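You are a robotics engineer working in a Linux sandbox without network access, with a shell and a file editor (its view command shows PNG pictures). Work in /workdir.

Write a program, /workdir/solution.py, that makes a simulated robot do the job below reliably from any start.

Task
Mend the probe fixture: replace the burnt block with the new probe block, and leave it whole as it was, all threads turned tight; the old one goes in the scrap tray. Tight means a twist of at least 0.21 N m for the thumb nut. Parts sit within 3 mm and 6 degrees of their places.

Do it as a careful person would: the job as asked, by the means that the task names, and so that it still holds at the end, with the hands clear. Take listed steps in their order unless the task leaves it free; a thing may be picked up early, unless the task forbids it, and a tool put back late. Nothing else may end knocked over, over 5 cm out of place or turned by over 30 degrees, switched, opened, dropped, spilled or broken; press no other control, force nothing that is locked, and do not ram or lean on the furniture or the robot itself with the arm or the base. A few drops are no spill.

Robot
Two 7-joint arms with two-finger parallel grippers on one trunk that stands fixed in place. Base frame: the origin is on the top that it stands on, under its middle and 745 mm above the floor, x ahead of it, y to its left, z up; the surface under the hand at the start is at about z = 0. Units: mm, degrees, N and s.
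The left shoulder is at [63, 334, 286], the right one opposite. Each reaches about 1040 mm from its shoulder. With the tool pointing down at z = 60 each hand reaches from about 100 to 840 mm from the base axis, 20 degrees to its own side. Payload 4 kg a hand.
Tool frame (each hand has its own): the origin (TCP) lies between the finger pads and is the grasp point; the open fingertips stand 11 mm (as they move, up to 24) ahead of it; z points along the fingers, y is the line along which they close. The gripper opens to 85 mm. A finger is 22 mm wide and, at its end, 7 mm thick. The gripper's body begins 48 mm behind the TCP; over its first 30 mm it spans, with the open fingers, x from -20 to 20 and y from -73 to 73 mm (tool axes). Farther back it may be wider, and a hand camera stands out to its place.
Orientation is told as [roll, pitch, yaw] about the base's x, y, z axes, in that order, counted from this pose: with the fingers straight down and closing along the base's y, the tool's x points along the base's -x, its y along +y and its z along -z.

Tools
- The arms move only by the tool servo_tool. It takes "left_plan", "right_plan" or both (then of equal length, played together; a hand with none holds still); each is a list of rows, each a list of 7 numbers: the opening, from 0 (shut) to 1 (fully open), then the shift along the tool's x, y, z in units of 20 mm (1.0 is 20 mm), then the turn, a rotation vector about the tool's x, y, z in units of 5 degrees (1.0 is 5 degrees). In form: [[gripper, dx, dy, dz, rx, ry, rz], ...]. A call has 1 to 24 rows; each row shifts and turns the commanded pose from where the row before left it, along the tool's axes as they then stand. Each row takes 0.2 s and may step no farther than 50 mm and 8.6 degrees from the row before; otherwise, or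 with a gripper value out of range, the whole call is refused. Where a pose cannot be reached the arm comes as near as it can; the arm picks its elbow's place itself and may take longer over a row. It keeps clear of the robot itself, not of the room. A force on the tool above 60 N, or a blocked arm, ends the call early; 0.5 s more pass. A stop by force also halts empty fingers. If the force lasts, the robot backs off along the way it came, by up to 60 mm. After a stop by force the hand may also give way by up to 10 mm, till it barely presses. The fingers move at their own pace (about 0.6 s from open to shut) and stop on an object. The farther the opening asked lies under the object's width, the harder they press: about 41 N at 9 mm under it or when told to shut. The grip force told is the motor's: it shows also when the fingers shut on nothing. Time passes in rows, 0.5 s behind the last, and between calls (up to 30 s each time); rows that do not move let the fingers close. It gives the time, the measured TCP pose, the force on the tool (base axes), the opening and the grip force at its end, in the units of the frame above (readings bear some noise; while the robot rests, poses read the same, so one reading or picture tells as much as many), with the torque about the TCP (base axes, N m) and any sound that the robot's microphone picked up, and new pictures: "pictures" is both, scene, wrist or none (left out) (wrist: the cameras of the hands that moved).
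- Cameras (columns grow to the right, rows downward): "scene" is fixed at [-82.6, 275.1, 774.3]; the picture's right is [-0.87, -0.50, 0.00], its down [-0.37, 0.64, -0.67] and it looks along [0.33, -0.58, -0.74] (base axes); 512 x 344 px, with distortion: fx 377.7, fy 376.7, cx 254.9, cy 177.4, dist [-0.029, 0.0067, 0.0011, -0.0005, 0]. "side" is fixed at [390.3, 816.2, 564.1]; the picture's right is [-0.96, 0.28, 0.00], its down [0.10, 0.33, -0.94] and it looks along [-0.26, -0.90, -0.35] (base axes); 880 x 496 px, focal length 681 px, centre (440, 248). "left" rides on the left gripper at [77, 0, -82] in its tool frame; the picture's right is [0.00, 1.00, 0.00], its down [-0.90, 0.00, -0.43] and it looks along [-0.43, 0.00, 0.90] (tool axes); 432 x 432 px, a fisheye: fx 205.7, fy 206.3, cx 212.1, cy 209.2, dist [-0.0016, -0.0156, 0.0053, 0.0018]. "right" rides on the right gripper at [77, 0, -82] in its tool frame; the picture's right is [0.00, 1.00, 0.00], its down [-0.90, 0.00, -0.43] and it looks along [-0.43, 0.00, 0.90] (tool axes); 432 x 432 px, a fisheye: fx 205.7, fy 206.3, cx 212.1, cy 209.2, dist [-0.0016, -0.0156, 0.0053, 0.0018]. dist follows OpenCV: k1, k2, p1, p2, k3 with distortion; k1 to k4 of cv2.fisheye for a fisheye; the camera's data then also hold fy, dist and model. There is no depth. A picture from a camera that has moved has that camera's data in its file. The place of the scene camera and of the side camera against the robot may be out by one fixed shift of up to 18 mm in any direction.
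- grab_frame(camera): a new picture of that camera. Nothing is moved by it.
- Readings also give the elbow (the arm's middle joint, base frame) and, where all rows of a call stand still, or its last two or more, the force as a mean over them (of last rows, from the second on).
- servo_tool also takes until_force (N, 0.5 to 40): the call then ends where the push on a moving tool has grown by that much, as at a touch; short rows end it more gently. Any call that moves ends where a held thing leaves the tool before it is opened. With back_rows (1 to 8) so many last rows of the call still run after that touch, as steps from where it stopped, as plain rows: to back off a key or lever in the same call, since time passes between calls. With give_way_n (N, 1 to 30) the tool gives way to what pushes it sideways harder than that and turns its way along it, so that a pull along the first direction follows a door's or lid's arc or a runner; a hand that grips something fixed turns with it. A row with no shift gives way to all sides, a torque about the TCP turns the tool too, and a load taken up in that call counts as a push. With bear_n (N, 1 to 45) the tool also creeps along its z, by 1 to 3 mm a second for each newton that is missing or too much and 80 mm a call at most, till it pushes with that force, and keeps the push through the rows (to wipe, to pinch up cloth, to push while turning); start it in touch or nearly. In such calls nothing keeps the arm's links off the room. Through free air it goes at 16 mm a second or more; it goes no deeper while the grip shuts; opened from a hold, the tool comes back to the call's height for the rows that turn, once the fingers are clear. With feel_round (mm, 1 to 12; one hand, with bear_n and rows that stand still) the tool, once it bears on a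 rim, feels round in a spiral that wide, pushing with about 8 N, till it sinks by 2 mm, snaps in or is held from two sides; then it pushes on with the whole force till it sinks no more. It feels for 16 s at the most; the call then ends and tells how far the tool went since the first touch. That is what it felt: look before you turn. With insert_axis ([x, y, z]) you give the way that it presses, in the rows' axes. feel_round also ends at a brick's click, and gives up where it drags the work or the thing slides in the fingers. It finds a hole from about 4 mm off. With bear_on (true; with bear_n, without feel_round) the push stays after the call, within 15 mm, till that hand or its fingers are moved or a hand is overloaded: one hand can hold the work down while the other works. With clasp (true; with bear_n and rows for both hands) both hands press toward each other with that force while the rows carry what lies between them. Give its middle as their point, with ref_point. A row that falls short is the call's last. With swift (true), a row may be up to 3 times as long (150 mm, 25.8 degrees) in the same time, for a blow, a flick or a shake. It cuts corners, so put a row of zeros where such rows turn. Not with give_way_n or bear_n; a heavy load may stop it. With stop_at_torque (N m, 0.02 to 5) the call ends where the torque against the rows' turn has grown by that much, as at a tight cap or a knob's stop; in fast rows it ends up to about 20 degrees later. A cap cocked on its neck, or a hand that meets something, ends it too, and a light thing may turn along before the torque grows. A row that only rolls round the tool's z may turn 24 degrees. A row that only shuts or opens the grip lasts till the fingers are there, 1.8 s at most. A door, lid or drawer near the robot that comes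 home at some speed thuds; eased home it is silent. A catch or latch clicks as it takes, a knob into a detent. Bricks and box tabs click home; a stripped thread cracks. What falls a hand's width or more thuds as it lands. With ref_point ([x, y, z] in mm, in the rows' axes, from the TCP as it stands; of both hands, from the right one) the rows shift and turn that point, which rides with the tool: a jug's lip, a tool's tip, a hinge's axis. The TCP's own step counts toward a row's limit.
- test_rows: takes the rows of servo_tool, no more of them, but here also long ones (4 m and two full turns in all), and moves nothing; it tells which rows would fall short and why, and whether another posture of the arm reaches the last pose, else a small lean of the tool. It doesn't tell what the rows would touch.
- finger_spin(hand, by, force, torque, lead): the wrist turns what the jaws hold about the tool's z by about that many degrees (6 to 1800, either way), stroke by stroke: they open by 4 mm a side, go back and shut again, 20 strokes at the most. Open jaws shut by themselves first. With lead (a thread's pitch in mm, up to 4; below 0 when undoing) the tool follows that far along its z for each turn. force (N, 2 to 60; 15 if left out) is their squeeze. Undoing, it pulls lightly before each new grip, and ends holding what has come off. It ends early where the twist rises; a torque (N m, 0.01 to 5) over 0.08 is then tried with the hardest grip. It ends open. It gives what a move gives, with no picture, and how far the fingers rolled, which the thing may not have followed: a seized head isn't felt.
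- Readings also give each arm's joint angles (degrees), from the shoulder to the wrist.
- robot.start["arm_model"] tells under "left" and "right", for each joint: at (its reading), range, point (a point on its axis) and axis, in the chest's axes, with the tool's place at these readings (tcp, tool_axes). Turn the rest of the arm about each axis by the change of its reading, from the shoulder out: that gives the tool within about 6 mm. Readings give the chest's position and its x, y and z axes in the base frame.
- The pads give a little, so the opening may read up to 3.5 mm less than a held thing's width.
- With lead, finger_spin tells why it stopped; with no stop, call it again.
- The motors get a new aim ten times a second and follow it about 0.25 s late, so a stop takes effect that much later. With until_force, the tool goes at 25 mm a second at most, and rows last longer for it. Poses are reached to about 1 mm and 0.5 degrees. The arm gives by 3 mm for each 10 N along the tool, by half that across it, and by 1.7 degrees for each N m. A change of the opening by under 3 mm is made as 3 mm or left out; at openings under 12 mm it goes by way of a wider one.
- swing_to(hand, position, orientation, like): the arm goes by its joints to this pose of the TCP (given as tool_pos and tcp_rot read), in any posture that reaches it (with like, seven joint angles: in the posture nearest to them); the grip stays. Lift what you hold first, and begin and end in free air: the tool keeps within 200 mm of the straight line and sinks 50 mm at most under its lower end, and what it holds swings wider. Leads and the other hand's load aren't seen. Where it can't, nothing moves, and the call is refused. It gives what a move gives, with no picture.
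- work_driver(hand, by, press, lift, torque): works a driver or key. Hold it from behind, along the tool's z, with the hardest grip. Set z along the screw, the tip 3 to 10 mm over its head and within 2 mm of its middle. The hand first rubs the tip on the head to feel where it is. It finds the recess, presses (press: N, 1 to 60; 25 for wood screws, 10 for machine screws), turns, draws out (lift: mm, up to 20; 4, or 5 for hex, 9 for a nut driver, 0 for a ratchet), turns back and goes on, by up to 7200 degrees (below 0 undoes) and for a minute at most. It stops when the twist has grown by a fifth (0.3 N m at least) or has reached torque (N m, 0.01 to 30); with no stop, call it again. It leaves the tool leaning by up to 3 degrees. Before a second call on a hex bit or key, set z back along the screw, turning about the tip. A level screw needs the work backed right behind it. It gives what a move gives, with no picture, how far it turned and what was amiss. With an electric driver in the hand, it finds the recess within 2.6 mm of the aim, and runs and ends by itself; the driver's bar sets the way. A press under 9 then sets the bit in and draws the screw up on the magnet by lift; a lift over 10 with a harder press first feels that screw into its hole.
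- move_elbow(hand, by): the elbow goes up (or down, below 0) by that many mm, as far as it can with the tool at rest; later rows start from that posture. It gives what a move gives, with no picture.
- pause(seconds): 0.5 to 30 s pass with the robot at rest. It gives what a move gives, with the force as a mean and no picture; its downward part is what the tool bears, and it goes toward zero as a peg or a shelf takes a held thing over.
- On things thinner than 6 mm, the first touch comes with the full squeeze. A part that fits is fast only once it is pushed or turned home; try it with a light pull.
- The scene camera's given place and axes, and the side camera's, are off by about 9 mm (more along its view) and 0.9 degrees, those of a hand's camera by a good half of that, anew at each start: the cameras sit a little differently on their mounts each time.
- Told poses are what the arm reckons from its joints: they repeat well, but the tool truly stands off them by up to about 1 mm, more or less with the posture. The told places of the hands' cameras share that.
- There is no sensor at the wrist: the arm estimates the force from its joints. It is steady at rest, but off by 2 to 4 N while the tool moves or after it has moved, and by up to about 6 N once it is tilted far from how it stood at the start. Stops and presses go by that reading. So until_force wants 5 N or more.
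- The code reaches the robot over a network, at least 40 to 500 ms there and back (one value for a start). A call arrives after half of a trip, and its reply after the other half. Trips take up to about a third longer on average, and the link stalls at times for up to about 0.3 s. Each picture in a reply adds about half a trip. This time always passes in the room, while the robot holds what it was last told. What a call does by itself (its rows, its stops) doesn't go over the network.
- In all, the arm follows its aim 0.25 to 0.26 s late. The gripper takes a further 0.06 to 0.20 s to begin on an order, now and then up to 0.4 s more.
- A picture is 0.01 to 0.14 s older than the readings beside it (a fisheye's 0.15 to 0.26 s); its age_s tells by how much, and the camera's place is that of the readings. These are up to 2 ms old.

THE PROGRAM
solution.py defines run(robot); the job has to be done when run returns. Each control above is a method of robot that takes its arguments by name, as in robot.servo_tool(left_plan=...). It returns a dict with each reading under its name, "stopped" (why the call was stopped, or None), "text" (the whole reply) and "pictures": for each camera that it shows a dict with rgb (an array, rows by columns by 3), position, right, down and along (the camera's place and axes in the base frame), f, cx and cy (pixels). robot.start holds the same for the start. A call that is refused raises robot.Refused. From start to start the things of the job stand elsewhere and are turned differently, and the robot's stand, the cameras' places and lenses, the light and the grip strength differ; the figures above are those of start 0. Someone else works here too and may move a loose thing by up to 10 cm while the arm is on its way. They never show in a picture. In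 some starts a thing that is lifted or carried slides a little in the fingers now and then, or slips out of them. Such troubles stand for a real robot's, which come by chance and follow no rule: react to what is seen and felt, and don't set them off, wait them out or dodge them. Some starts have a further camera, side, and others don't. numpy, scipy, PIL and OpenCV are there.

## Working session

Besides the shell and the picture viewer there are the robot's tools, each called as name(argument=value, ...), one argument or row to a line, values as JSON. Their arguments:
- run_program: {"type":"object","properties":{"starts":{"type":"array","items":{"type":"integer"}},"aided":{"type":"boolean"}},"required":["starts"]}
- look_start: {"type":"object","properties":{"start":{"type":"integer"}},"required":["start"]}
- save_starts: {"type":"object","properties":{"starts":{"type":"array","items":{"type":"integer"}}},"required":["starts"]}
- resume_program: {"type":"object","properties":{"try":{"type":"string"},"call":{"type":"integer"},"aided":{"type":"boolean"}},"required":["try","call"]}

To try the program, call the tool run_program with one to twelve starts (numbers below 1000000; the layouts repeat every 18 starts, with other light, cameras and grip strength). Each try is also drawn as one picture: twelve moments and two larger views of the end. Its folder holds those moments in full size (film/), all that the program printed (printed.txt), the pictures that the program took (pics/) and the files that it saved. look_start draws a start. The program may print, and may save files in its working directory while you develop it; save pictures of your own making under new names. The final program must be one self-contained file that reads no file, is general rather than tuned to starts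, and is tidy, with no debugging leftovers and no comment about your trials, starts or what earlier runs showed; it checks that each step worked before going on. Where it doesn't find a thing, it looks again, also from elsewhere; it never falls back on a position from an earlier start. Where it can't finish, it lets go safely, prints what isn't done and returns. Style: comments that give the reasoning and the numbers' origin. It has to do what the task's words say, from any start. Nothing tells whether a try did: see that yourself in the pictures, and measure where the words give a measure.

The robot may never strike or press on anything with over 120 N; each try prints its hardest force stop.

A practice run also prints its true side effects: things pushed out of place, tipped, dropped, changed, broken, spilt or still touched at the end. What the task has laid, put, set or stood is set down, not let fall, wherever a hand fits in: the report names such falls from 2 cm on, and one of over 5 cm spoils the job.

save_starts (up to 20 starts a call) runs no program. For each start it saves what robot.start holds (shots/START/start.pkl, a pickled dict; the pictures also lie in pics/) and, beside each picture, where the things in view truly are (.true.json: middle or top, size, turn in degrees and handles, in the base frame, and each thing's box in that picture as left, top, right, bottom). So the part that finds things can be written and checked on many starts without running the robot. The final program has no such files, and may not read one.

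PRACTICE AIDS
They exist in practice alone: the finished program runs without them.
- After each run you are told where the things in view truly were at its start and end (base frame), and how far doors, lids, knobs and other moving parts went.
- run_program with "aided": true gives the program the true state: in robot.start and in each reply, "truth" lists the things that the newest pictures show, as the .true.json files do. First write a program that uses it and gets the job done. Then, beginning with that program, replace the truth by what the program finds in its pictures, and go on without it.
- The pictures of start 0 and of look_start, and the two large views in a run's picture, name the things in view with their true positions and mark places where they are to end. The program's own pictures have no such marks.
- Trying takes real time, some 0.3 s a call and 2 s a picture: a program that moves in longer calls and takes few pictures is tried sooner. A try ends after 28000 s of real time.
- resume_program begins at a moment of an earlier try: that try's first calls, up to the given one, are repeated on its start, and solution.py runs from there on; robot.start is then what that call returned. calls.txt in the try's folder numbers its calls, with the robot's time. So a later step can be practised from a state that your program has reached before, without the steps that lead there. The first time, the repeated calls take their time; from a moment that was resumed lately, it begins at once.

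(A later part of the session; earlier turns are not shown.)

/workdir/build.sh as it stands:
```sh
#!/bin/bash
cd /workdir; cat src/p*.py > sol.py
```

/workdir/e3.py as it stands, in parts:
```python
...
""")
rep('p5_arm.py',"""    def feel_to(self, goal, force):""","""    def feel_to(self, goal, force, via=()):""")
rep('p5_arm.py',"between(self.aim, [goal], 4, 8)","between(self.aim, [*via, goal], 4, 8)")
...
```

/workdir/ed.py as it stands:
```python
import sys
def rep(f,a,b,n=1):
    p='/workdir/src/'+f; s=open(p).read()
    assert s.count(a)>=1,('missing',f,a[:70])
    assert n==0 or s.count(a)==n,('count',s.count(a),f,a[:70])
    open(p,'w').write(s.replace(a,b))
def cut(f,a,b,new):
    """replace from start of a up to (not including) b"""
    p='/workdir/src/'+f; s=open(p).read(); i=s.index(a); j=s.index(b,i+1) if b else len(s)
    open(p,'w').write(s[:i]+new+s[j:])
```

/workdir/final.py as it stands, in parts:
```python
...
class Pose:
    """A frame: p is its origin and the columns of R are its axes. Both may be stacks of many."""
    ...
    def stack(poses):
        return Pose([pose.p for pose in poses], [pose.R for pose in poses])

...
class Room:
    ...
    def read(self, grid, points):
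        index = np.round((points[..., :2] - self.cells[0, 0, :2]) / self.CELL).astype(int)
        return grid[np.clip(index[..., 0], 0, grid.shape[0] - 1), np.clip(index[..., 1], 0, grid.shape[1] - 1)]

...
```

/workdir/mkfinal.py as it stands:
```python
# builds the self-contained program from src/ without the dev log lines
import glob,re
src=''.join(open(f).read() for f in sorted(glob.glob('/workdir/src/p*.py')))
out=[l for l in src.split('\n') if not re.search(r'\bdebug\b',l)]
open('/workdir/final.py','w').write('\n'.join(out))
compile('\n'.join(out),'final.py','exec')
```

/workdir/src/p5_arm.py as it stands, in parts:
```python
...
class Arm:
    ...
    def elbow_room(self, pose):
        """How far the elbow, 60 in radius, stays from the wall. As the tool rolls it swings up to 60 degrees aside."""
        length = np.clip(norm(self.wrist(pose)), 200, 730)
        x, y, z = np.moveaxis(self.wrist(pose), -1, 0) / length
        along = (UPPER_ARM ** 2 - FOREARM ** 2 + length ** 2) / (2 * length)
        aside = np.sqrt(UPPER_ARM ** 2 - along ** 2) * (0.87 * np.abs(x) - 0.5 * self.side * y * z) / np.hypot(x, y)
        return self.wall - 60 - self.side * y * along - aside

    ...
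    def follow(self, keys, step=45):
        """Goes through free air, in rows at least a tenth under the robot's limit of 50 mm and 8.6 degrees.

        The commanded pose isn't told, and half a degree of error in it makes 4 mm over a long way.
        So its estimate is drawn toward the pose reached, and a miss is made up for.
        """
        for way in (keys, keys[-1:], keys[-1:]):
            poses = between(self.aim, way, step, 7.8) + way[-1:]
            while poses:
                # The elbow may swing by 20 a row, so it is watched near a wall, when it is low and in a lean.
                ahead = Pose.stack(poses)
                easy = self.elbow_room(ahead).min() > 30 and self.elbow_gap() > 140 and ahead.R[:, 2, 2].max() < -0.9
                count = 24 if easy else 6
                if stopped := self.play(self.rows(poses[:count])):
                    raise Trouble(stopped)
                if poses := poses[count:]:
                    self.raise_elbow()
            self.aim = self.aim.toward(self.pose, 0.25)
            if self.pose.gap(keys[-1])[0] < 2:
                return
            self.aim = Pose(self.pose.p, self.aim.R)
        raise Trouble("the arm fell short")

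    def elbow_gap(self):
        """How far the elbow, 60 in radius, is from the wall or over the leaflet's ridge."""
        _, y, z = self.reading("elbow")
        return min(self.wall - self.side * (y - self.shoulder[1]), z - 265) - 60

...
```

```bash
cd /workdir; cat lg.sh; cat exp2.py; ls runs/038_start122 | head; grep -n "Trouble\|Giving\|DROP\|drop" runs/038_start122/printed.txt | head -40
```

```text
#!/bin/bash
# lg.sh run_start from to [width]
awk -v a=$2 -v b=$3 '{ if ($1+0>0) n=$1+0; if (n>=a && n<=b) print }' /workdir/runs/$1/log.txt | sed 's/, /,/g; s/stopped in row//; s/(left hand)//; s/(right hand)//; s/; the commanded pose[a-zA-Z ,'"'"']*//; s/the force on the tool changed by as much as was asked/force/; s/hand would fall short//' | cut -c1-${4:-200}
# dev: takes parts off, then drops one again and again on its way between fixture and mat, and lets the program recover
import sys,random,os,re; sys.path.insert(0,'/workdir')
import numpy as np
def make(which,rounds):
  def body(spy):
    import sol
    from sol import Trouble,UP,flat
    j=sol.Job(spy); j.survey(); rng=random.Random(os.getcwd()); res=[]
    w=which(int(re.findall(r'\d+',os.getcwd())[-1])) if callable(which) else which
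    spy.log('#. CWD',os.getcwd())
    try:
        order={'nut':j.nuts[:1],'nut2':j.nuts[1:],'plate':[*j.nuts,j.plate],'burnt':[*j.nuts,j.plate],'fresh':[*j.nuts,j.plate]}[w]
        for t in order: j.bring(t,'mat')
        if w=='fresh': j.bring(j.burnt,'tray')
        th={'nut':j.nuts[0],'nut2':j.nuts[1],'plate':j.plate,'burnt':j.burnt,'fresh':j.fresh}[w]
        for k in range(rounds):
            th.stops=[]; home=th.home; th.home='fixture'
            if th.place=='fixture': j.bring(th,'mat')
            for _ in range(16):
                try:
                    if th.place=='hand': 
                        if th.direct: break
                        j.set_aside(j.active,th)
                    elif th.place is None: j.search(th)
                    else: j.pick(th,th.home)
                except Trouble as e: sol.print('Trouble',e); j.back_off(th)
            else: raise Trouble('loop')
            arm=j.active
            i,keys=j.carry(arm,th,th.grip,j.targets(th)); th.home=home
            if keys is None: j.set_aside(arm,th); continue
            poses=sol.between(arm.aim,keys,sol.CARRYING,7.8); n=max(len(poses)-rng.choice([0,1,1,2,2,3,3,4,5,6]),1); rows=arm.rows(poses[:n]); out=rng.random()<.5 and w!='fresh' or w=='burnt'
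            o=(th.shape.size[1]+6)/85
            try:
                if out:   # on the way out: from over its seat back along the way
                    arm.follow(keys,sol.CARRYING); back=poses[::-1][1:len(poses)-n+3] or poses[-1:]; rows=arm.rows(back)
                rows=rows[:-2]+[[o]+r[1:] for r in rows[-2:]]
                arm.play(rows)
            except Trouble: pass
            arm.opening=o*85; arm.play(arm.still(3))
            spy.log('#. DROP',k,np.round(arm.pose.p)); th.pose,th.place=arm.pose@th.grip.inverse(),None
            t0=spy.t; j.back_off(th)
            if w=='burnt': th.home='fixture'
            j.search(th)
            if th.place!='fixture': j.bring(th,'mat')
            th.home=home; res.append(round(spy.t-t0))
    except Trouble as e: res.append(str(e)[:80])
    print(w,res); j.finish()
  return body
calls.txt
film
film.png
log.txt
mount.pkl
pics
printed.txt
replies.pkl
sol_used.py
solution.py
```

```bash
cd /workdir; cat spy.py; cat states.py; cat drawmap.py
```

```text
import sys, os, time, pickle, builtins, traceback, random, numpy as np
class Spy:
    def __init__(s,robot):
        s.r=robot; s.start=robot.start; s.Refused=robot.Refused; s.f=open('log.txt','w'); s.n=0; s.t=0; s.truth={}; s.rp=open('replies.pkl','wb'); pickle.dump(dict(robot.start),s.rp)
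        s.limit=1300; s.t0=time.time(); s.drop=0; s.job=None; s.dropped={}; s.rng=random.Random(os.getcwd()); s.only=''; s.most=2
    def log(s,*a): s.f.write(' '.join(map(str,a))+'\n'); s.f.flush()
    def inject(s,name,kw,fr):
        """dev only: opens the fingers in mid-carry, to collect falls for testing the recovery"""
        th=s.job and s.job.held
        if not(s.drop and th and name=='servo_tool' and fr[-1]=='follow' and len(fr)==2 and fr[0] in('put_home','set_aside')) or s.only not in th.name: return None
        k=next(k for k in kw if k.endswith('plan')); rows=kw[k]; key=(id(th),fr[0])
        if len(rows)<4 or s.dropped.get(key,0)>=s.most or s.rng.random()>s.drop: return None
        s.dropped[key]=s.dropped.get(key,0)+1
        # a row near the fixture is the more telling
        a=s.job.active; p=a.aim; w=[]
        for r in rows:
            p=p.nudged(np.multiply(r[1:],[20,20,20,5,5,5])); w.append(1+4*(np.linalg.norm((p.p-s.job.fixture.p)[:2])<130))
        i=s.rng.choices(range(len(rows)),w)[0]; i=max(i-1,0); o=(th.shape.size[1]+6)/85
        new=rows[:i]+[[o]+r[1:] for r in rows[i:i+2]]
        s.r.servo_tool(**{k:new}); r=dict(s.r.servo_tool(**{k:[[o,0,0,0,0,0,0]]}))
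        r[k[:-5]+'_grip_width']=th.shape.size[1]-12; r['stopped']='INJECTED drop %d'%sum(s.dropped.values()); return r
    def __getattr__(s,name):
        def call(**kw):
            if s.n>s.limit or time.time()-s.t0>s.limit*1.3: raise RuntimeError('dev limit')
            s.n+=1; fr=[f.name for f in traceback.extract_stack()[:-1] if f.filename.endswith('sol.py') and not f.name.startswith('<') and f.name not in('__call__','run','mend','bring','play')]
            try: r=s.inject(name,kw,fr) or getattr(s.r,name)(**kw)
            except s.Refused as e: s.log(s.n,name,'REFUSED',e); raise
            pickle.dump((name,r),s.rp); s.rp.flush()
            h='left' if 'left_plan' in kw or 'left' in (kw.get('camera'),kw.get('hand')) else 'right'
            o={k:v for k,v in kw.items() if not k.endswith('plan') and k not in('camera','hand','position','orientation','like')}
            if name=='test_rows':
                if 'every row' not in r['text']: s.log(s.n,'/'.join(fr),'TEST',r['text'][:260].replace('\n',' '))
            else:
                s.t=r.get('time',s.t)
                tr=''
                if 'truth' in r:
                    for t in r['truth']:
                        if 'centre' in t and name=='grab_frame' and t['name'][:5] in('thumb','guide','probe','burnt','scrap'):
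                            tr+=f" {t['name'].split()[0]}{t['centre']}{t['yaw']:.0f}/{t['tilt']}".replace(', ',',').replace('.0,',',').replace('.0]',']')
                snd=[f'{k}={v}' for k,v in r.items() if 'sound' in k or 'heard' in k]
                s.log(s.n,s.t,'/'.join(fr),h[0],len(kw.get(h+'_plan',[])),o or '',r.get(h+'_tool_pos'),r.get(h+'_tcp_rot'),'F',r.get(h+'_wrist_force'),'Tz',r.get(h+'_ft_torque',[0,0,0])[2],'w',r.get(h+'_grip_width'),'STOP '+r['stopped'] if r['stopped'] else '',*snd,tr)
            return r
        return call
def dev(robot,quiet=True,body=None,drop=0,only='',most=2):
    sys.path.insert(0,'/workdir'); import shutil; shutil.copy('/workdir/sol.py','sol_used.py'); import sol
    spy=Spy(robot); spy.drop,spy.only,spy.most=drop,only,most; t0=time.time(); notes=[]
    def pr(*a):
        m=' '.join(map(str,a)); spy.log('##',m)
        if (not quiet or m.startswith(('Trouble','Not','The fixture','Giving')) or 'last seen' in m) and 'INJECTED' not in m: notes.append(f'[{spy.n}] '+m.replace('Trouble with the ','')[:110])
    sol.print=pr; sol.debug=lambda *a: spy.log('#.',*a)
    init=sol.Job.__init__
    def i2(self,r): init(self,r); spy.job=self
    sol.Job.__init__=i2
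    try: (body or sol.run)(spy)
    except Exception: spy.log(traceback.format_exc()); notes.append(traceback.format_exc()[-160:])
    j=spy.job; pickle.dump({a.name:a.mount for a in j.arms},open('mount.pkl','wb'))
    builtins.print('\n'.join(notes[:3]+notes[3:][-3:] if quiet else notes)); builtins.print('sim',spy.t,'real',round(time.time()-t0),'injected',sum(spy.dropped.values()))
# caches room map and things of each layout, after the survey and before the first nut goes back on
import sys,pickle,glob,os,numpy as np
from replay import replay
def dump(m,j):
    return dict(room={k:v for k,v in vars(j.room).items()},fixture=(j.fixture.p,j.fixture.R),
      things=[(t.place,None if t.pose is None else (t.pose.p,t.pose.R)) for t in j.things],walls=[a.wall for a in j.arms],readings={k:v for k,v in j.link.readings.items() if k!='pictures'})
def load(name,m):
    d=pickle.load(open(f'/tmp/states/{name}.pkl','rb'))
    class R: start=d['readings']
    j=m.Job(R); vars(j.room).update(d['room']); j.fixture=m.Pose(*d['fixture'])
    for t,(pl,po) in zip(j.things,d['things']): t.place,t.pose=pl,po and m.Pose(*po)
    for a,w in zip(j.arms,d['walls']): a.wall=w; a.calibrated=True
    return j
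if __name__=='__main__':
    run=sys.argv[1]; os.makedirs('/tmp/states',exist_ok=True)
    L=open(f'runs/{run}/log.txt').read().split('\n'); lay=int(run.split('start')[1])%18
    for tag,key in (('a','unscrew'),('b','screw_on')):
        n=next(int(l.split()[0]) for l in L if key in l)
        m,j=replay(run,n-3); pickle.dump(dump(m,j),open(f'/tmp/states/{lay:02d}{tag}.pkl','wb'))
import numpy as np,cv2,sol
from sol import *
def draw(j,marks=()):
    r=j.room; h=r.heights(j.bodies())[1]
    im=np.zeros(h.shape+(3,),np.uint8); im[:]=(60,140,60); im[~r.bare]=(40,90,40)
    g=np.clip(h,0,280)/280; im[h>0]=np.stack([120+g*135]*3,-1)[h>0]; im[h>1000]=(30,30,60)
    im=cv2.resize(im,None,fx=2,fy=2,interpolation=cv2.INTER_NEAREST)
    px=lambda p:tuple(int(v) for v in ((p[1]+1000)/2,(p[0]+160)/2))
    for sh,pose,c in marks:
        cv2.polylines(im,[cv2.convexHull(np.array([px(p) for p in pose(sh.hull)]))],True,c,1)
    for a in j.arms: cv2.circle(im,px(a.shoulder),4,(0,0,255),-1)
    return im[::-1,::-1][60:440,100:960]
```

```bash
cd /workdir; for s in 122 128; do echo == $s; grep -n "DROP\|##" runs/038_start$s/log.txt | cut -c1-160 | tail -22; ls runs/038_start$s/film | tr '\n' ' '; done; cat replay.py
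```

```text
== 122
60:## The thumb nut is on the mat.
74:#. DROP 0 [202.  53. 101.]
130:## The thumb nut is on the mat.
144:#. DROP 1 [284.  87.  52.]
158:## The thumb nut is on the mat.
172:#. DROP 2 [214.  78.  94.]
186:## The thumb nut is on the mat.
246:#. DROP 3 [204.  77. 100.]
307:## The thumb nut is on the mat.
321:#. DROP 4 [192.  56. 101.]
445:## Trouble with the thumb nut: no hand can get at the thumb nut.
481:## Trouble with the thumb nut: no hand can get at the thumb nut.
518:## Trouble with the thumb nut: no hand can get at the thumb nut.
551:## Trouble with the thumb nut: no hand can get at the thumb nut.
590:## Trouble with the thumb nut: no hand can get at the thumb nut.
00_0s.png 01_42s.png 02_69s.png 03_106s.png 04_164s.png 05_212s.png 06_299s.png 07_376s.png 08_518s.png 09_716s.png 10_799s.png 11_897s.png == 128
58:## The thumb nut is on the mat.
71:#. DROP 0 [ 178. -103.  106.]
00_0s.png 01_28s.png 02_47s.png 03_72s.png 04_97s.png 05_116s.png 06_158s.png 07_191s.png 08_246s.png 09_309s.png 10_365s.png 11_454s.png import pickle,importlib.util,sys
class Stop(BaseException): pass
class Fake:
    class Refused(Exception): pass
    def __init__(s,run,upto):
        f=open(f'/workdir/runs/{run}/replies.pkl','rb'); s.start=pickle.load(f); s.R=[]; s.n=0; s.upto=upto; s.free=False
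        try:
            while True: s.R.append(pickle.load(f))
        except EOFError: pass
    def __getattr__(s,name):
        def call(**kw):
            if s.free and name=='test_rows': return dict(text='every row is in reach',stopped=None)
            if s.n>=s.upto or s.n>=len(s.R) or s.R[s.n][0]!=name: raise Stop(s.n,name)
            s.n+=1; return s.R[s.n-1][1]
        return call
def replay(run,upto,used=True,quiet=True):
    """runs the program on the logged replies; gives (module, job) as they stood before call upto+1"""
    sp=importlib.util.spec_from_file_location('m',f'/workdir/runs/{run}/sol_used.py' if used else '/workdir/sol.py'); m=importlib.util.module_from_spec(sp); sp.loader.exec_module(m)
    if quiet: m.print=lambda *a:None
    r=Fake(run,upto); j=m.Job(r)
    try: j.mend()
    except Stop as e:
        if e.args[0]<upto: print('diverged',e.args)
    except m.Trouble as t: print('trouble',t)
    r.free=True; m.print=print
    return m,j
```

```bash
cd /workdir; python - <<'E'
from PIL import Image
a=[Image.open(f'runs/038_start{s}/film/{n}') for s,n in ((122,'11_897s.png'),(128,'11_454s.png'))]
print(a[0].size)
im=Image.new('RGB',(sum(i.width for i in a),a[0].height)); x=0
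for i in a: im.paste(i,(x,0)); x+=i.width
im.save('/tmp/a.png')
E
./lg.sh 038_start122 420 450 220 | head -60
```

```text
(640, 400)
420 664.3 search/watch/follow r 6  [87.5,148.0,175.7] [0.0,0.1,-16.6] F [0.2,0.9,-0.6] Tz 0.0 w 36.5  
421 666.3 search/watch/follow r 6  [148.6,76.0,196.8] [-0.1,0.3,-63.6] F [0.0,0.6,-0.5] Tz 0.04 w 36.5  
422 668.2 search/watch/follow r 6  [209.2,3.8,217.5] [-0.3,0.2,-110.1] F [1.0,0.3,-0.3] Tz 0.04 w 36.5  
423 670.3 search/watch/follow r 6  [269.4,-68.8,238.9] [-0.3,-0.1,-156.7] F [0.0,1.0,0.9] Tz 0.04 w 36.5  
424 671.9 search/watch/follow r 4  [300.2,-104.7,249.6] [-0.1,-0.3,-180.0] F [0.0,0.7,-1.3] Tz -0.04 w 36.5  
425 671.9 search/watch/look/look r 0  None None F None Tz 0 w None   probe[53,207,15]138/0 guide[177,135,45]-90/0 thumb[177,197,58]-90/0 thumb[297,-473,15]25/90 burnt[177,135,39]-90/0 scrap[149,-130,20]-87/0
427 674.6 search/watch/follow r 5  [339.5,-141.9,108.6] [0.1,0.0,-150.0] F [1.2,-0.8,0.6] Tz 0.01 w 36.5  
428 674.6 search/watch/look/look r 0  None None F None Tz 0 w None   probe[53,207,15]138/0 guide[177,135,45]-90/0 thumb[177,197,58]-90/0 thumb[297,-473,15]25/90 burnt[177,135,39]-90/0 scrap[149,-130,20]-87/0
430 677.4 search/watch/follow r 6  [339.8,-141.9,108.8] [0.1,0.0,165.0] F [1.1,-0.6,0.4] Tz -0.04 w 36.5  
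431 679.4 search/watch/follow r 6  [339.6,-141.7,108.8] [0.1,0.1,119.8] F [0.7,-0.9,0.0] Tz -0.02 w 36.5  
432 680.3 search/watch/follow r 1  [339.9,-141.8,108.7] [0.1,0.1,120.0] F [0.6,-0.9,0.0] Tz -0.01 w 36.5  
433 680.3 search/watch/look/look r 0  None None F None Tz 0 w None   probe[53,207,15]138/0 guide[177,135,45]-90/0 thumb[177,197,58]-90/0 thumb[297,-473,15]25/90 burnt[177,135,39]-90/0 scrap[149,-130,20]-87/0
#. locate [ 490.4 -361.1    6.4] 25 0.7 0.65 0.3
#. fitted [(0.0,0,13),(0.0,4,34),(0.04,7,17),(0.04,10,28)]
435 683.6 search/watch/follow r 6  [339.7,-143.4,108.4] [0.3,0.2,164.9] F [-1.0,0.1,0.8] Tz 0.0 w 36.5  
436 685.6 search/watch/follow r 6  [339.4,-145.5,108.6] [0.1,-0.1,-149.9] F [1.0,-0.3,0.2] Tz 0.0 w 36.5  
437 686.6 search/watch/follow r 1  [339.2,-145.3,108.6] [0.1,-0.1,-150.0] F [1.0,-0.3,0.2] Tz 0.0 w 36.5  
438 686.6 search/watch/look/look r 0  None None F None Tz 0 w None   probe[53,207,15]138/0 guide[177,135,45]-90/0 thumb[177,197,58]-90/0 thumb[297,-473,15]25/90 burnt[177,135,39]-90/0 scrap[149,-130,20]-87/0
440 689.4 search/watch/follow r 6  [339.8,-145.3,108.7] [0.3,-0.1,164.8] F [0.9,0.2,0.1] Tz -0.21 w 36.5  
441 691.3 search/watch/follow r 6  [339.1,-145.5,108.9] [0.1,-0.2,120.0] F [0.8,1.6,0.1] Tz -0.14 w 36.5  
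442 692.2 search/watch/follow r 1  [339.2,-145.4,108.9] [0.1,-0.2,120.1] F [0.8,1.5,0.1] Tz -0.15 w 36.5  
443 692.2 search/watch/look/look r 0  None None F None Tz 0 w None   probe[53,207,15]138/0 guide[177,135,45]-90/0 thumb[177,197,58]-90/0 thumb[297,-473,15]25/90 burnt[177,135,39]-90/0 scrap[149,-130,20]-87/0
#. locate [ 490.5 -358.2    6.7] 24 0.71 0.66 0.3
#. fitted [(0.0,2,16),(0.0,2,33),(0.0,8,17),(0.0,6,34)]
445 695.9 search/use/retire/follow r 6  [302.5,-110.7,285.7] [0.0,0.3,164.9] F [1.3,0.5,-1.5] Tz -0.06 w 36.5  
446 697.6 search/use/retire/follow r 5  [290.0,-100.1,368.9] [0.2,0.0,-179.9] F [1.0,-0.7,-0.8] Tz -0.07 w 36.5  
447 701.4 search/use/park r 0  [230.1,-333.4,483.7] [-0.1,0.1,179.9] F [0.5,0.7,-1.1] Tz 0.1 w 36.5  
449 707.3 search/calibrate/watch/follow l 23  [246.0,135.6,144.7] [0.0,-0.1,60.0] F [-1.0,0.4,-1.2] Tz 0.18 w 85.2  
450 707.3 search/calibrate/watch/look/look l 0  None None F None Tz 0 w None   probe[53,207,15]138/0 guide[177,135,45]-90/0 thumb[177,197,58]-90/0 thumb[297,-473,15]25/90 burnt[177,135,39]-90/0 scrap[149,-130,20]-87/0
```

View /tmp/a.png

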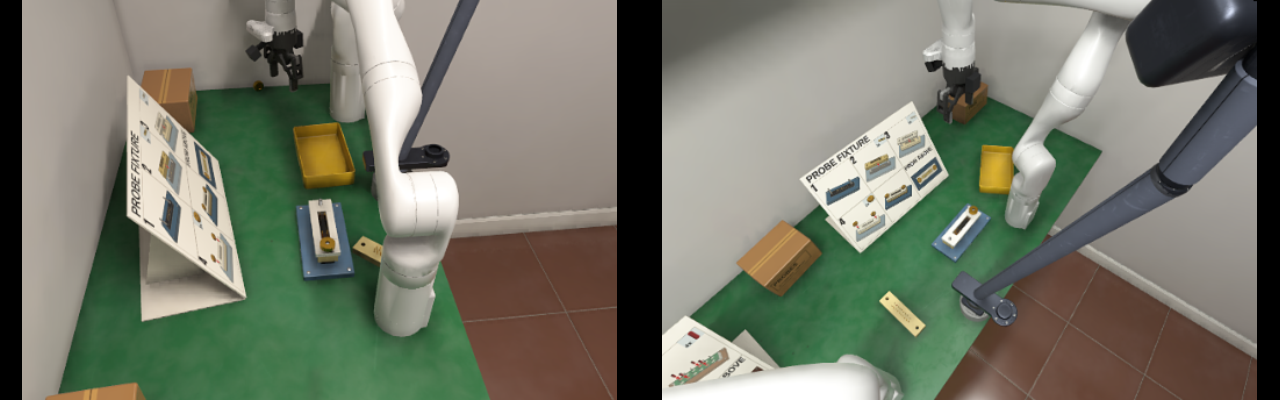

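```bash
cd /workdir; cp -r src src_bak_038; PYTHONPATH=. python - <<'E'
from ed import *
rep('p5_arm.py','''                # The elbow may swing by 20 a row, so it is watched near a wall, when it is low and in a lean.
                ahead = Pose.stack(poses)
                easy = self.elbow_room(ahead).min() > 30 and self.elbow_gap() > 140 and ahead.R[:, 2, 2].max() < -0.9
                count = 24 if easy else 6
''','''                # The elbow may swing by 20 a row, and by 45 in a lean. It is watched then, near a wall and when low.
                ahead = Pose.stack(poses)
                easy = self.elbow_room(ahead).min() > 30 and self.elbow_gap() > 140
                count = 2 if ahead.R[:6, 2, 2].max() > -0.9 else 24 if easy and ahead.R[:, 2, 2].max() < -0.9 else 6
''')
E
./build.sh; python mkfinal.py; awk 'length>120' final.py; python unused.py; wc -l final.py; cp final.py solution.py; python -c "import ast;ast.parse(open('solution.py').read())"; grep -n "debug\|spy\|open(" solution.py
```

```text
unused def run
no self lookout
no self note
no self change
no self holds
no self stroke
no self tighten
no self underside
2066 final.py
```

run_program(
  starts=[1012,1013,1014,1015,1016,1017,1018,1019,1020,1021,1022,1023],
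)

```text
start 1012: the program ran to its end; ended at 625 s after 260 calls; force stops 0; side effects: none; picture: runs/039_start1012/film.png
truly, at the start (base frame, mm): probe block middle [250.0, 361.0, 15.0], turned -3.0 degrees; guide plate middle [177.0, 135.0, 45.0], turned -90.0 degrees; thumb nut middle [177.0, 197.0, 58.0], turned -90.0 degrees; thumb nut middle [177.0, 73.0, 58.0], turned -90.0 degrees; burnt block middle [177.0, 135.0, 39.0], turned -90.0 degrees; scrap tray top [118.0, -132.0, 4.0], turned -93.0 degrees; leaflet middle [467.0, 78.0, 133.0], turned -102.0 degrees; small probe carton middle [547.0, 555.0, 50.0], turned -86.0 degrees; long red sleeve middle [165.0, 729.0, 20.0], turned -90.0 degrees; scrap tray middle [118.0, -132.0, 20.0], turned -93.0 degrees; long red sleeve middle [165.0, 761.0, 20.0], turned -90.0 degrees; long red sleeve middle [129.0, 729.0, 20.0], turned -90.0 degrees
truly, at the end (base frame, mm): probe block middle [176.0, 136.0, 39.0], turned 90.0 degrees; guide plate middle [177.0, 135.0, 45.0], turned -90.0 degrees; thumb nut middle [177.0, 197.0, 58.0], turned 169.0 degrees; thumb nut middle [177.0, 73.0, 58.0], turned -164.0 degrees; burnt block middle [118.0, -130.0, 19.0], turned -93.0 degrees; scrap tray top [118.0, -132.0, 4.0], turned -93.0 degrees; leaflet middle [467.0, 78.0, 133.0], turned -102.0 degrees; scrap tray middle [118.0, -132.0, 20.0], turned -93.0 degrees
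The thumb nut is on the mat.
The thumb nut is on the mat.
The guide plate is on the mat.
The burnt block is in the tray.
The probe block is on the fixture.
The guide plate is on the fixture.
The thumb nut has come tight; the twist read up to 0.48 N m.
The thumb nut is on the fixture.
The thumb nut has come tight; the twist read up to 0.69 N m.
The thumb nut is on the fixture.
The fixture is mended.

start 1013: the program ran to its end; ended at 765 s after 339 calls; force stops 0; side effects: none; picture: runs/039_start1013/film.png
truly, at the start (base frame, mm): probe block middle [161.0, -26.0, 15.0], turned -169.0 degrees; guide plate middle [177.0, -265.0, 45.0], turned -90.0 degrees; thumb nut middle [177.0, -203.0, 58.0], turned -90.0 degrees; thumb nut middle [177.0, -327.0, 58.0], turned -90.0 degrees; burnt block middle [177.0, -265.0, 39.0], turned -90.0 degrees; scrap tray top [162.0, -571.0, 4.0], turned -89.0 degrees; small pin carton middle [537.0, -765.0, 50.0], turned -89.0 degrees; leaflet middle [366.0, -341.0, 133.0], turned -85.0 degrees; small probe carton middle [547.0, 155.0, 50.0], turned -86.0 degrees; scrap tray middle [162.0, -571.0, 20.0], turned -89.0 degrees
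truly, at the end (base frame, mm): probe block middle [177.0, -265.0, 39.0], turned 90.0 degrees; guide plate middle [177.0, -266.0, 45.0], turned -90.0 degrees; thumb nut middle [177.0, -203.0, 58.0], turned -179.0 degrees; thumb nut middle [177.0, -327.0, 58.0], turned -153.0 degrees; burnt block middle [162.0, -571.0, 19.0], turned 90.0 degrees; scrap tray top [162.0, -571.0, 4.0], turned -89.0 degrees; leaflet middle [385.0, 565.0, 133.0], turned -90.0 degrees; small probe carton middle [547.0, 155.0, 50.0], turned -86.0 degrees
The thumb nut is on the mat.
The thumb nut is on the mat.
The guide plate is on the mat.
The burnt block is in the tray.
The probe block is on the fixture.
The guide plate is on the fixture.
The thumb nut has come tight; the twist read up to 0.46 N m.
The thumb nut is on the fixture.
The thumb nut has come tight; the twist read up to 0.50 N m.
The thumb nut is on the fixture.
The fixture is mended.

start 1014: the program ran to its end; ended at 752 s after 321 calls; force stops 0; side effects: none; picture: runs/039_start1014/film.png
truly, at the start (base frame, mm): probe block middle [195.0, -42.0, 15.0], turned 168.0 degrees; guide plate middle [177.0, -265.0, 45.0], turned -90.0 degrees; thumb nut middle [177.0, -203.0, 58.0], turned -90.0 degrees; thumb nut middle [177.0, -327.0, 58.0], turned -90.0 degrees; burnt block middle [177.0, -265.0, 39.0], turned -90.0 degrees; scrap tray top [123.0, -571.0, 4.0], turned -89.0 degrees; small pin carton middle [537.0, -765.0, 50.0], turned -89.0 degrees; leaflet middle [458.0, -246.0, 133.0], turned -88.0 degrees; small probe carton middle [547.0, 155.0, 50.0], turned -86.0 degrees; scrap tray middle [123.0, -571.0, 20.0], turned -89.0 degrees
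truly, at the end (base frame, mm): probe block middle [178.0, -266.0, 39.0], turned 90.0 degrees; guide plate middle [177.0, -265.0, 45.0], turned -90.0 degrees; thumb nut middle [177.0, -203.0, 58.0], turned -138.0 degrees; thumb nut middle [177.0, -327.0, 58.0], turned -131.0 degrees; burnt block middle [124.0, -572.0, 19.0], turned -89.0 degrees; scrap tray top [123.0, -571.0, 4.0], turned -89.0 degrees; long red sleeve middle [129.0, 329.0, 20.0], turned -90.0 degrees; leaflet middle [386.0, 565.0, 133.0], turned -90.0 degrees; small probe carton middle [547.0, 155.0, 50.0], turned -86.0 degrees
The thumb nut is on the mat.
The thumb nut is on the mat.
The guide plate is on the mat.
The scrap tray is not where it was last seen.
The burnt block is in the tray.
The probe block is on the fixture.
The guide plate is on the fixture.
The thumb nut has come tight; the twist read up to 0.43 N m.
The thumb nut is on the fixture.
The thumb nut has come tight; the twist read up to 0.60 N m.
The thumb nut is on the fixture.
The fixture is mended.

start 1015: the program ran to its end; ended at 940 s after 371 calls; force stops 0; side effects: none; picture: runs/039_start1015/film.png
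truly, at the start (base frame, mm): probe block middle [61.0, -188.0, 15.0], turned 51.0 degrees; guide plate middle [177.0, -265.0, 45.0], turned -90.0 degrees; thumb nut middle [177.0, -203.0, 58.0], turned -90.0 degrees; thumb nut middle [177.0, -327.0, 58.0], turned -90.0 degrees; burnt block middle [177.0, -265.0, 39.0], turned -90.0 degrees; scrap tray top [152.0, -532.0, 4.0], turned -67.0 degrees; leaflet middle [386.0, -303.0, 133.0], turned -94.0 degrees; small pin carton middle [537.0, -765.0, 50.0], turned -89.0 degrees; small probe carton middle [547.0, 155.0, 50.0], turned -86.0 degrees; scrap tray middle [152.0, -532.0, 20.0], turned -67.0 degrees
truly, at the end (base frame, mm): probe block middle [176.0, -264.0, 39.0], turned 90.0 degrees; guide plate middle [176.0, -264.0, 45.0], turned -90.0 degrees; thumb nut middle [177.0, -203.0, 58.0], turned -143.0 degrees; thumb nut middle [177.0, -327.0, 58.0], turned -159.0 degrees; burnt block middle [152.0, -534.0, 19.0], turned 112.0 degrees; scrap tray top [152.0, -532.0, 4.0], turned -67.0 degrees; long red sleeve middle [129.0, 329.0, 20.0], turned -90.0 degrees; leaflet middle [385.0, 565.0, 133.0], turned -90.0 degrees; small probe carton middle [547.0, 155.0, 50.0], turned -86.0 degrees
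The thumb nut is on the mat.
The thumb nut is on the mat.
The guide plate is on the mat.
The scrap tray is not where it was last seen.
The burnt block is in the tray.
The probe block is on the fixture.
Trouble with the guide plate: the arm fell short.
The guide plate is on the fixture.
The thumb nut has come tight; the twist read up to 0.66 N m.
The thumb nut is on the fixture.
The thumb nut has come tight; the twist read up to 0.53 N m.
The thumb nut is on the fixture.
The fixture is mended.

start 1016: the program ran to its end; ended at 617 s after 270 calls; force stops 0; side effects: none; picture: runs/039_start1016/film.png
truly, at the start (base frame, mm): probe block middle [46.0, 114.0, 15.0], turned -166.0 degrees; guide plate middle [177.0, -65.0, 45.0], turned -90.0 degrees; thumb nut middle [177.0, -3.0, 58.0], turned -90.0 degrees; thumb nut middle [177.0, -127.0, 58.0], turned -90.0 degrees; burnt block middle [177.0, -65.0, 39.0], turned -90.0 degrees; scrap tray top [197.0, -371.0, 4.0], turned -95.0 degrees; leaflet middle [372.0, 11.0, 133.0], turned -73.0 degrees; small pin carton middle [537.0, -565.0, 50.0], turned -89.0 degrees; scrap tray middle [197.0, -371.0, 20.0], turned -95.0 degrees
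truly, at the end (base frame, mm): probe block middle [176.0, -65.0, 39.0], turned -90.0 degrees; guide plate middle [177.0, -65.0, 45.0], turned -90.0 degrees; thumb nut middle [177.0, -3.0, 58.0], turned 167.0 degrees; thumb nut middle [177.0, -127.0, 58.0], turned 179.0 degrees; burnt block middle [197.0, -372.0, 19.0], turned -95.0 degrees; scrap tray top [197.0, -371.0, 4.0], turned -95.0 degrees; small probe carton middle [547.0, 355.0, 50.0], turned -86.0 degrees; leaflet middle [372.0, 11.0, 133.0], turned -73.0 degrees
The thumb nut is on the mat.
The thumb nut is on the mat.
The guide plate is on the mat.
The burnt block is in the tray.
The probe block is on the fixture.
The guide plate is on the fixture.
The thumb nut has come tight; the twist read up to 0.62 N m.
The thumb nut is on the fixture.
The thumb nut has come tight; the twist read up to 0.53 N m.
The thumb nut is on the fixture.
The fixture is mended.

start 1017: the program ran to its end; ended at 601 s after 282 calls; force stops 0; side effects: none; picture: runs/039_start1017/film.png
truly, at the start (base frame, mm): probe block middle [73.0, 166.0, 15.0], turned 47.0 degrees; guide plate middle [127.0, -15.0, 45.0], turned -90.0 degrees; thumb nut middle [127.0, 47.0, 58.0], turned -90.0 degrees; thumb nut middle [127.0, -77.0, 58.0], turned -90.0 degrees; burnt block middle [127.0, -15.0, 39.0], turned -90.0 degrees; scrap tray top [212.0, -315.0, 4.0], turned -103.0 degrees; small pin carton middle [487.0, -515.0, 50.0], turned -89.0 degrees; leaflet middle [346.0, 55.0, 133.0], turned -103.0 degrees; scrap tray middle [212.0, -315.0, 20.0], turned -103.0 degrees; small probe carton middle [497.0, 405.0, 50.0], turned -86.0 degrees
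truly, at the end (base frame, mm): probe block middle [126.0, -14.0, 39.0], turned 90.0 degrees; guide plate middle [127.0, -14.0, 45.0], turned -91.0 degrees; thumb nut middle [127.0, 47.0, 58.0], turned -144.0 degrees; thumb nut middle [127.0, -77.0, 58.0], turned -171.0 degrees; burnt block middle [210.0, -316.0, 19.0], turned -103.0 degrees; scrap tray top [212.0, -315.0, 4.0], turned -103.0 degrees; leaflet middle [346.0, 55.0, 133.0], turned -103.0 degrees; small probe carton middle [497.0, 405.0, 50.0], turned -86.0 degrees
The thumb nut is on the mat.
The thumb nut is on the mat.
The guide plate is on the mat.
The burnt block is in the tray.
The probe block is on the fixture.
The guide plate is on the fixture.
The thumb nut has come tight; the twist read up to 0.51 N m.
The thumb nut is on the fixture.
The thumb nut has come tight; the twist read up to 0.42 N m.
The thumb nut is on the fixture.
The fixture is mended.

start 1018: the program ran to its end; ended at 718 s after 342 calls; force stops 0; side effects: none; picture: runs/039_start1018/film.png
truly, at the start (base frame, mm): probe block middle [154.0, -67.0, 15.0], turned 30.0 degrees; guide plate middle [177.0, -265.0, 45.0], turned -90.0 degrees; thumb nut middle [177.0, -203.0, 58.0], turned -90.0 degrees; thumb nut middle [177.0, -327.0, 58.0], turned -90.0 degrees; burnt block middle [177.0, -265.0, 39.0], turned -90.0 degrees; scrap tray top [151.0, -542.0, 4.0], turned -122.0 degrees; leaflet middle [426.0, -347.0, 133.0], turned -107.0 degrees; small probe carton middle [547.0, 155.0, 50.0], turned -86.0 degrees; small pin carton middle [537.0, -765.0, 50.0], turned -89.0 degrees; scrap tray middle [151.0, -542.0, 20.0], turned -122.0 degrees
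truly, at the end (base frame, mm): probe block middle [178.0, -265.0, 39.0], turned 90.0 degrees; guide plate middle [178.0, -265.0, 45.0], turned -90.0 degrees; thumb nut middle [177.0, -203.0, 58.0], turned -128.0 degrees; thumb nut middle [177.0, -327.0, 58.0], turned 177.0 degrees; burnt block middle [150.0, -543.0, 19.0], turned 58.0 degrees; scrap tray top [151.0, -542.0, 4.0], turned -122.0 degrees; long red sleeve middle [165.0, 329.0, 20.0], turned -90.0 degrees; long red sleeve middle [165.0, 361.0, 20.0], turned -90.0 degrees; long red sleeve middle [129.0, 329.0, 20.0], turned -90.0 degrees; long red sleeve middle [129.0, 361.0, 20.0], turned -90.0 degrees; leaflet middle [385.0, 565.0, 133.0], turned -90.0 degrees; small probe carton middle [547.0, 155.0, 50.0], turned -86.0 degrees
The thumb nut is on the mat.
The thumb nut is on the mat.
The guide plate is on the mat.
The scrap tray is not where it was last seen.
The burnt block is in the tray.
The probe block is not where it was last seen.
The probe block is on the fixture.
The guide plate is on the fixture.
The thumb nut has come tight; the twist read up to 0.48 N m.
The thumb nut is on the fixture.
The thumb nut has come tight; the twist read up to 0.45 N m.
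The thumb nut is on the fixture.
The fixture is mended.

start 1019: the program ran to its end; ended at 635 s after 280 calls; force stops 0; side effects: none; picture: runs/039_start1019/film.png
truly, at the start (base frame, mm): probe block middle [289.0, 281.0, 15.0], turned -77.0 degrees; guide plate middle [177.0, 135.0, 45.0], turned -90.0 degrees; thumb nut middle [177.0, 197.0, 58.0], turned -90.0 degrees; thumb nut middle [177.0, 73.0, 58.0], turned -90.0 degrees; burnt block middle [177.0, 135.0, 39.0], turned -90.0 degrees; scrap tray top [212.0, -124.0, 4.0], turned -54.0 degrees; leaflet middle [460.0, 163.0, 133.0], turned -85.0 degrees; small probe carton middle [547.0, 555.0, 50.0], turned -86.0 degrees; scrap tray middle [212.0, -124.0, 20.0], turned -54.0 degrees
truly, at the end (base frame, mm): probe block middle [177.0, 134.0, 39.0], turned -90.0 degrees; guide plate middle [177.0, 136.0, 45.0], turned -90.0 degrees; thumb nut middle [177.0, 197.0, 58.0], turned -152.0 degrees; thumb nut middle [177.0, 73.0, 58.0], turned 176.0 degrees; burnt block middle [211.0, -123.0, 19.0], turned -54.0 degrees; scrap tray top [212.0, -124.0, 4.0], turned -54.0 degrees; scrap tray middle [212.0, -124.0, 20.0], turned -54.0 degrees; leaflet middle [460.0, 163.0, 133.0], turned -85.0 degrees
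The thumb nut is on the mat.
Trouble with the thumb nut: stopped in row 9 (right hand): the held thing left the tool; the commanded pose is now the measured one.
The thumb nut is on the mat.
Trouble with the guide plate: stopped in row 7 (right hand): the held thing left the tool; the commanded pose is now the measured one.
The guide plate is on the mat.
The burnt block is in the tray.
The probe block is on the fixture.
The guide plate is on the fixture.
The thumb nut has come tight; the twist read up to 0.43 N m.
The thumb nut is on the fixture.
The thumb nut has come tight; the twist read up to 0.45 N m.
The thumb nut is on the fixture.
The fixture is mended.

start 1020: the program ran to its end; ended at 784 s after 312 calls; force stops 0; side effects: none; picture: runs/039_start1020/film.png
truly, at the start (base frame, mm): probe block middle [181.0, -94.0, 15.0], turned -47.0 degrees; guide plate middle [177.0, -265.0, 45.0], turned -90.0 degrees; thumb nut middle [177.0, -203.0, 58.0], turned -90.0 degrees; thumb nut middle [177.0, -327.0, 58.0], turned -90.0 degrees; burnt block middle [177.0, -265.0, 39.0], turned -90.0 degrees; scrap tray top [154.0, -584.0, 4.0], turned -105.0 degrees; leaflet middle [468.0, -223.0, 133.0], turned -108.0 degrees; small probe carton middle [547.0, 155.0, 50.0], turned -86.0 degrees; scrap tray middle [154.0, -584.0, 20.0], turned -105.0 degrees; small pin carton middle [537.0, -765.0, 50.0], turned -89.0 degrees
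truly, at the end (base frame, mm): probe block middle [178.0, -266.0, 39.0], turned -90.0 degrees; guide plate middle [177.0, -266.0, 45.0], turned -90.0 degrees; thumb nut middle [177.0, -203.0, 58.0], turned 167.0 degrees; thumb nut middle [177.0, -327.0, 58.0], turned 144.0 degrees; burnt block middle [153.0, -586.0, 19.0], turned -105.0 degrees; scrap tray top [154.0, -584.0, 4.0], turned -105.0 degrees; long red sleeve middle [165.0, 329.0, 20.0], turned -90.0 degrees; long red sleeve middle [165.0, 361.0, 20.0], turned -90.0 degrees; long red sleeve middle [129.0, 329.0, 20.0], turned -90.0 degrees; long red sleeve middle [129.0, 361.0, 20.0], turned -90.0 degrees; leaflet middle [386.0, 565.0, 133.0], turned -90.0 degrees; small probe carton middle [547.0, 155.0, 50.0], turned -86.0 degrees
The thumb nut is on the mat.
The thumb nut is on the mat.
The guide plate is on the mat.
The burnt block is in the tray.
The probe block is on the fixture.
The guide plate is on the fixture.
The thumb nut has come tight; the twist read up to 0.67 N m.
The thumb nut is on the fixture.
The thumb nut has come tight; the twist read up to 0.63 N m.
The thumb nut is on the fixture.
The fixture is mended.

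start 1021: the program ran to its end; ended at 765 s after 351 calls; force stops 0; side effects: none; picture: runs/039_start1021/film.png
truly, at the start (base frame, mm): probe block middle [107.0, 60.0, 15.0], turned -96.0 degrees; guide plate middle [177.0, -265.0, 45.0], turned -90.0 degrees; thumb nut middle [177.0, -203.0, 58.0], turned -90.0 degrees; thumb nut middle [177.0, -327.0, 58.0], turned -90.0 degrees; burnt block middle [177.0, -265.0, 39.0], turned -90.0 degrees; scrap tray top [105.0, -561.0, 4.0], turned -105.0 degrees; leaflet middle [464.0, -203.0, 133.0], turned -92.0 degrees; small probe carton middle [547.0, 155.0, 50.0], turned -86.0 degrees; small pin carton middle [537.0, -765.0, 50.0], turned -89.0 degrees
truly, at the end (base frame, mm): probe block middle [177.0, -265.0, 39.0], turned -90.0 degrees; guide plate middle [178.0, -265.0, 45.0], turned -90.0 degrees; thumb nut middle [177.0, -203.0, 58.0], turned -132.0 degrees; thumb nut middle [177.0, -327.0, 58.0], turned -164.0 degrees; burnt block middle [105.0, -561.0, 19.0], turned 75.0 degrees; scrap tray top [105.0, -561.0, 4.0], turned -105.0 degrees; long red sleeve middle [165.0, 329.0, 20.0], turned -90.0 degrees; long red sleeve middle [165.0, 361.0, 20.0], turned -90.0 degrees; long red sleeve middle [129.0, 329.0, 20.0], turned -90.0 degrees; long red sleeve middle [129.0, 361.0, 20.0], turned -90.0 degrees; leaflet middle [385.0, 565.0, 133.0], turned -90.0 degrees; small probe carton middle [547.0, 155.0, 50.0], turned -86.0 degrees
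The thumb nut is on the mat.
The thumb nut is on the mat.
The guide plate is on the mat.
Trouble with the burnt block: stopped in row 12 (left hand): the held thing left the tool; the commanded pose is now the measured one.
The burnt block is in the tray.
Trouble with the probe block: stopped in row 7 (right hand): the held thing left the tool; the commanded pose is now the measured one.
The probe block is on the fixture.
The guide plate is on the fixture.
The thumb nut has come tight; the twist read up to 0.49 N m.
The thumb nut is on the fixture.
The thumb nut has come tight; the twist read up to 0.51 N m.
The thumb nut is on the fixture.
The fixture is mended.

start 1022: the program ran to its end; ended at 647 s after 282 calls; force stops 0; side effects: none; picture: runs/039_start1022/film.png
truly, at the start (base frame, mm): probe block middle [53.0, 207.0, 15.0], turned 138.0 degrees; guide plate middle [177.0, 135.0, 45.0], turned -90.0 degrees; thumb nut middle [177.0, 197.0, 58.0], turned -90.0 degrees; thumb nut middle [177.0, 73.0, 58.0], turned -90.0 degrees; burnt block middle [177.0, 135.0, 39.0], turned -90.0 degrees; scrap tray top [149.0, -130.0, 4.0], turned -87.0 degrees; leaflet middle [466.0, 73.0, 133.0], turned -81.0 degrees; small probe carton middle [547.0, 555.0, 50.0], turned -86.0 degrees; scrap tray middle [149.0, -130.0, 20.0], turned -87.0 degrees
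truly, at the end (base frame, mm): probe block middle [176.0, 136.0, 39.0], turned -90.0 degrees; guide plate middle [177.0, 136.0, 45.0], turned -90.0 degrees; thumb nut middle [177.0, 197.0, 58.0], turned -163.0 degrees; thumb nut middle [177.0, 73.0, 58.0], turned -164.0 degrees; burnt block middle [149.0, -128.0, 19.0], turned -87.0 degrees; scrap tray top [149.0, -130.0, 4.0], turned -87.0 degrees; leaflet middle [466.0, 73.0, 133.0], turned -81.0 degrees; scrap tray middle [149.0, -130.0, 20.0], turned -87.0 degrees
The thumb nut is on the mat.
The thumb nut is on the mat.
Trouble with the guide plate: stopped in row 19 (right hand): the held thing left the tool; the commanded pose is now the measured one.
The guide plate is on the mat.
The burnt block is in the tray.
The probe block is on the fixture.
The guide plate is on the fixture.
The thumb nut has come tight; the twist read up to 0.45 N m.
The thumb nut is on the fixture.
The thumb nut has come tight; the twist read up to 0.42 N m.
The thumb nut is on the fixture.
The fixture is mended.

start 1023: the program ran to its end; ended at 660 s after 259 calls; force stops 0; side effects: none; picture: runs/039_start1023/film.png
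truly, at the start (base frame, mm): probe block middle [225.0, 391.0, 15.0], turned -62.0 degrees; guide plate middle [177.0, 135.0, 45.0], turned -90.0 degrees; thumb nut middle [177.0, 197.0, 58.0], turned -90.0 degrees; thumb nut middle [177.0, 73.0, 58.0], turned -90.0 degrees; burnt block middle [177.0, 135.0, 39.0], turned -90.0 degrees; scrap tray top [182.0, -114.0, 4.0], turned -68.0 degrees; leaflet middle [470.0, 173.0, 133.0], turned -84.0 degrees; small probe carton middle [547.0, 555.0, 50.0], turned -86.0 degrees; scrap tray middle [182.0, -114.0, 20.0], turned -68.0 degrees
truly, at the end (base frame, mm): probe block middle [177.0, 135.0, 39.0], turned -89.0 degrees; guide plate middle [176.0, 135.0, 45.0], turned -90.0 degrees; thumb nut middle [177.0, 197.0, 58.0], turned 171.0 degrees; thumb nut middle [177.0, 73.0, 58.0], turned -172.0 degrees; burnt block middle [182.0, -113.0, 19.0], turned -68.0 degrees; scrap tray top [182.0, -114.0, 4.0], turned -68.0 degrees; scrap tray middle [182.0, -114.0, 20.0], turned -68.0 degrees; leaflet middle [470.0, 173.0, 133.0], turned -84.0 degrees
The thumb nut is on the mat.
The thumb nut is on the mat.
The guide plate is on the mat.
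The burnt block is in the tray.
The probe block is on the fixture.
The guide plate is on the fixture.
The thumb nut has come tight; the twist read up to 0.47 N m.
The thumb nut is on the fixture.
The thumb nut has come tight; the twist read up to 0.48 N m.
The thumb nut is on the fixture.
The fixture is mended.
```

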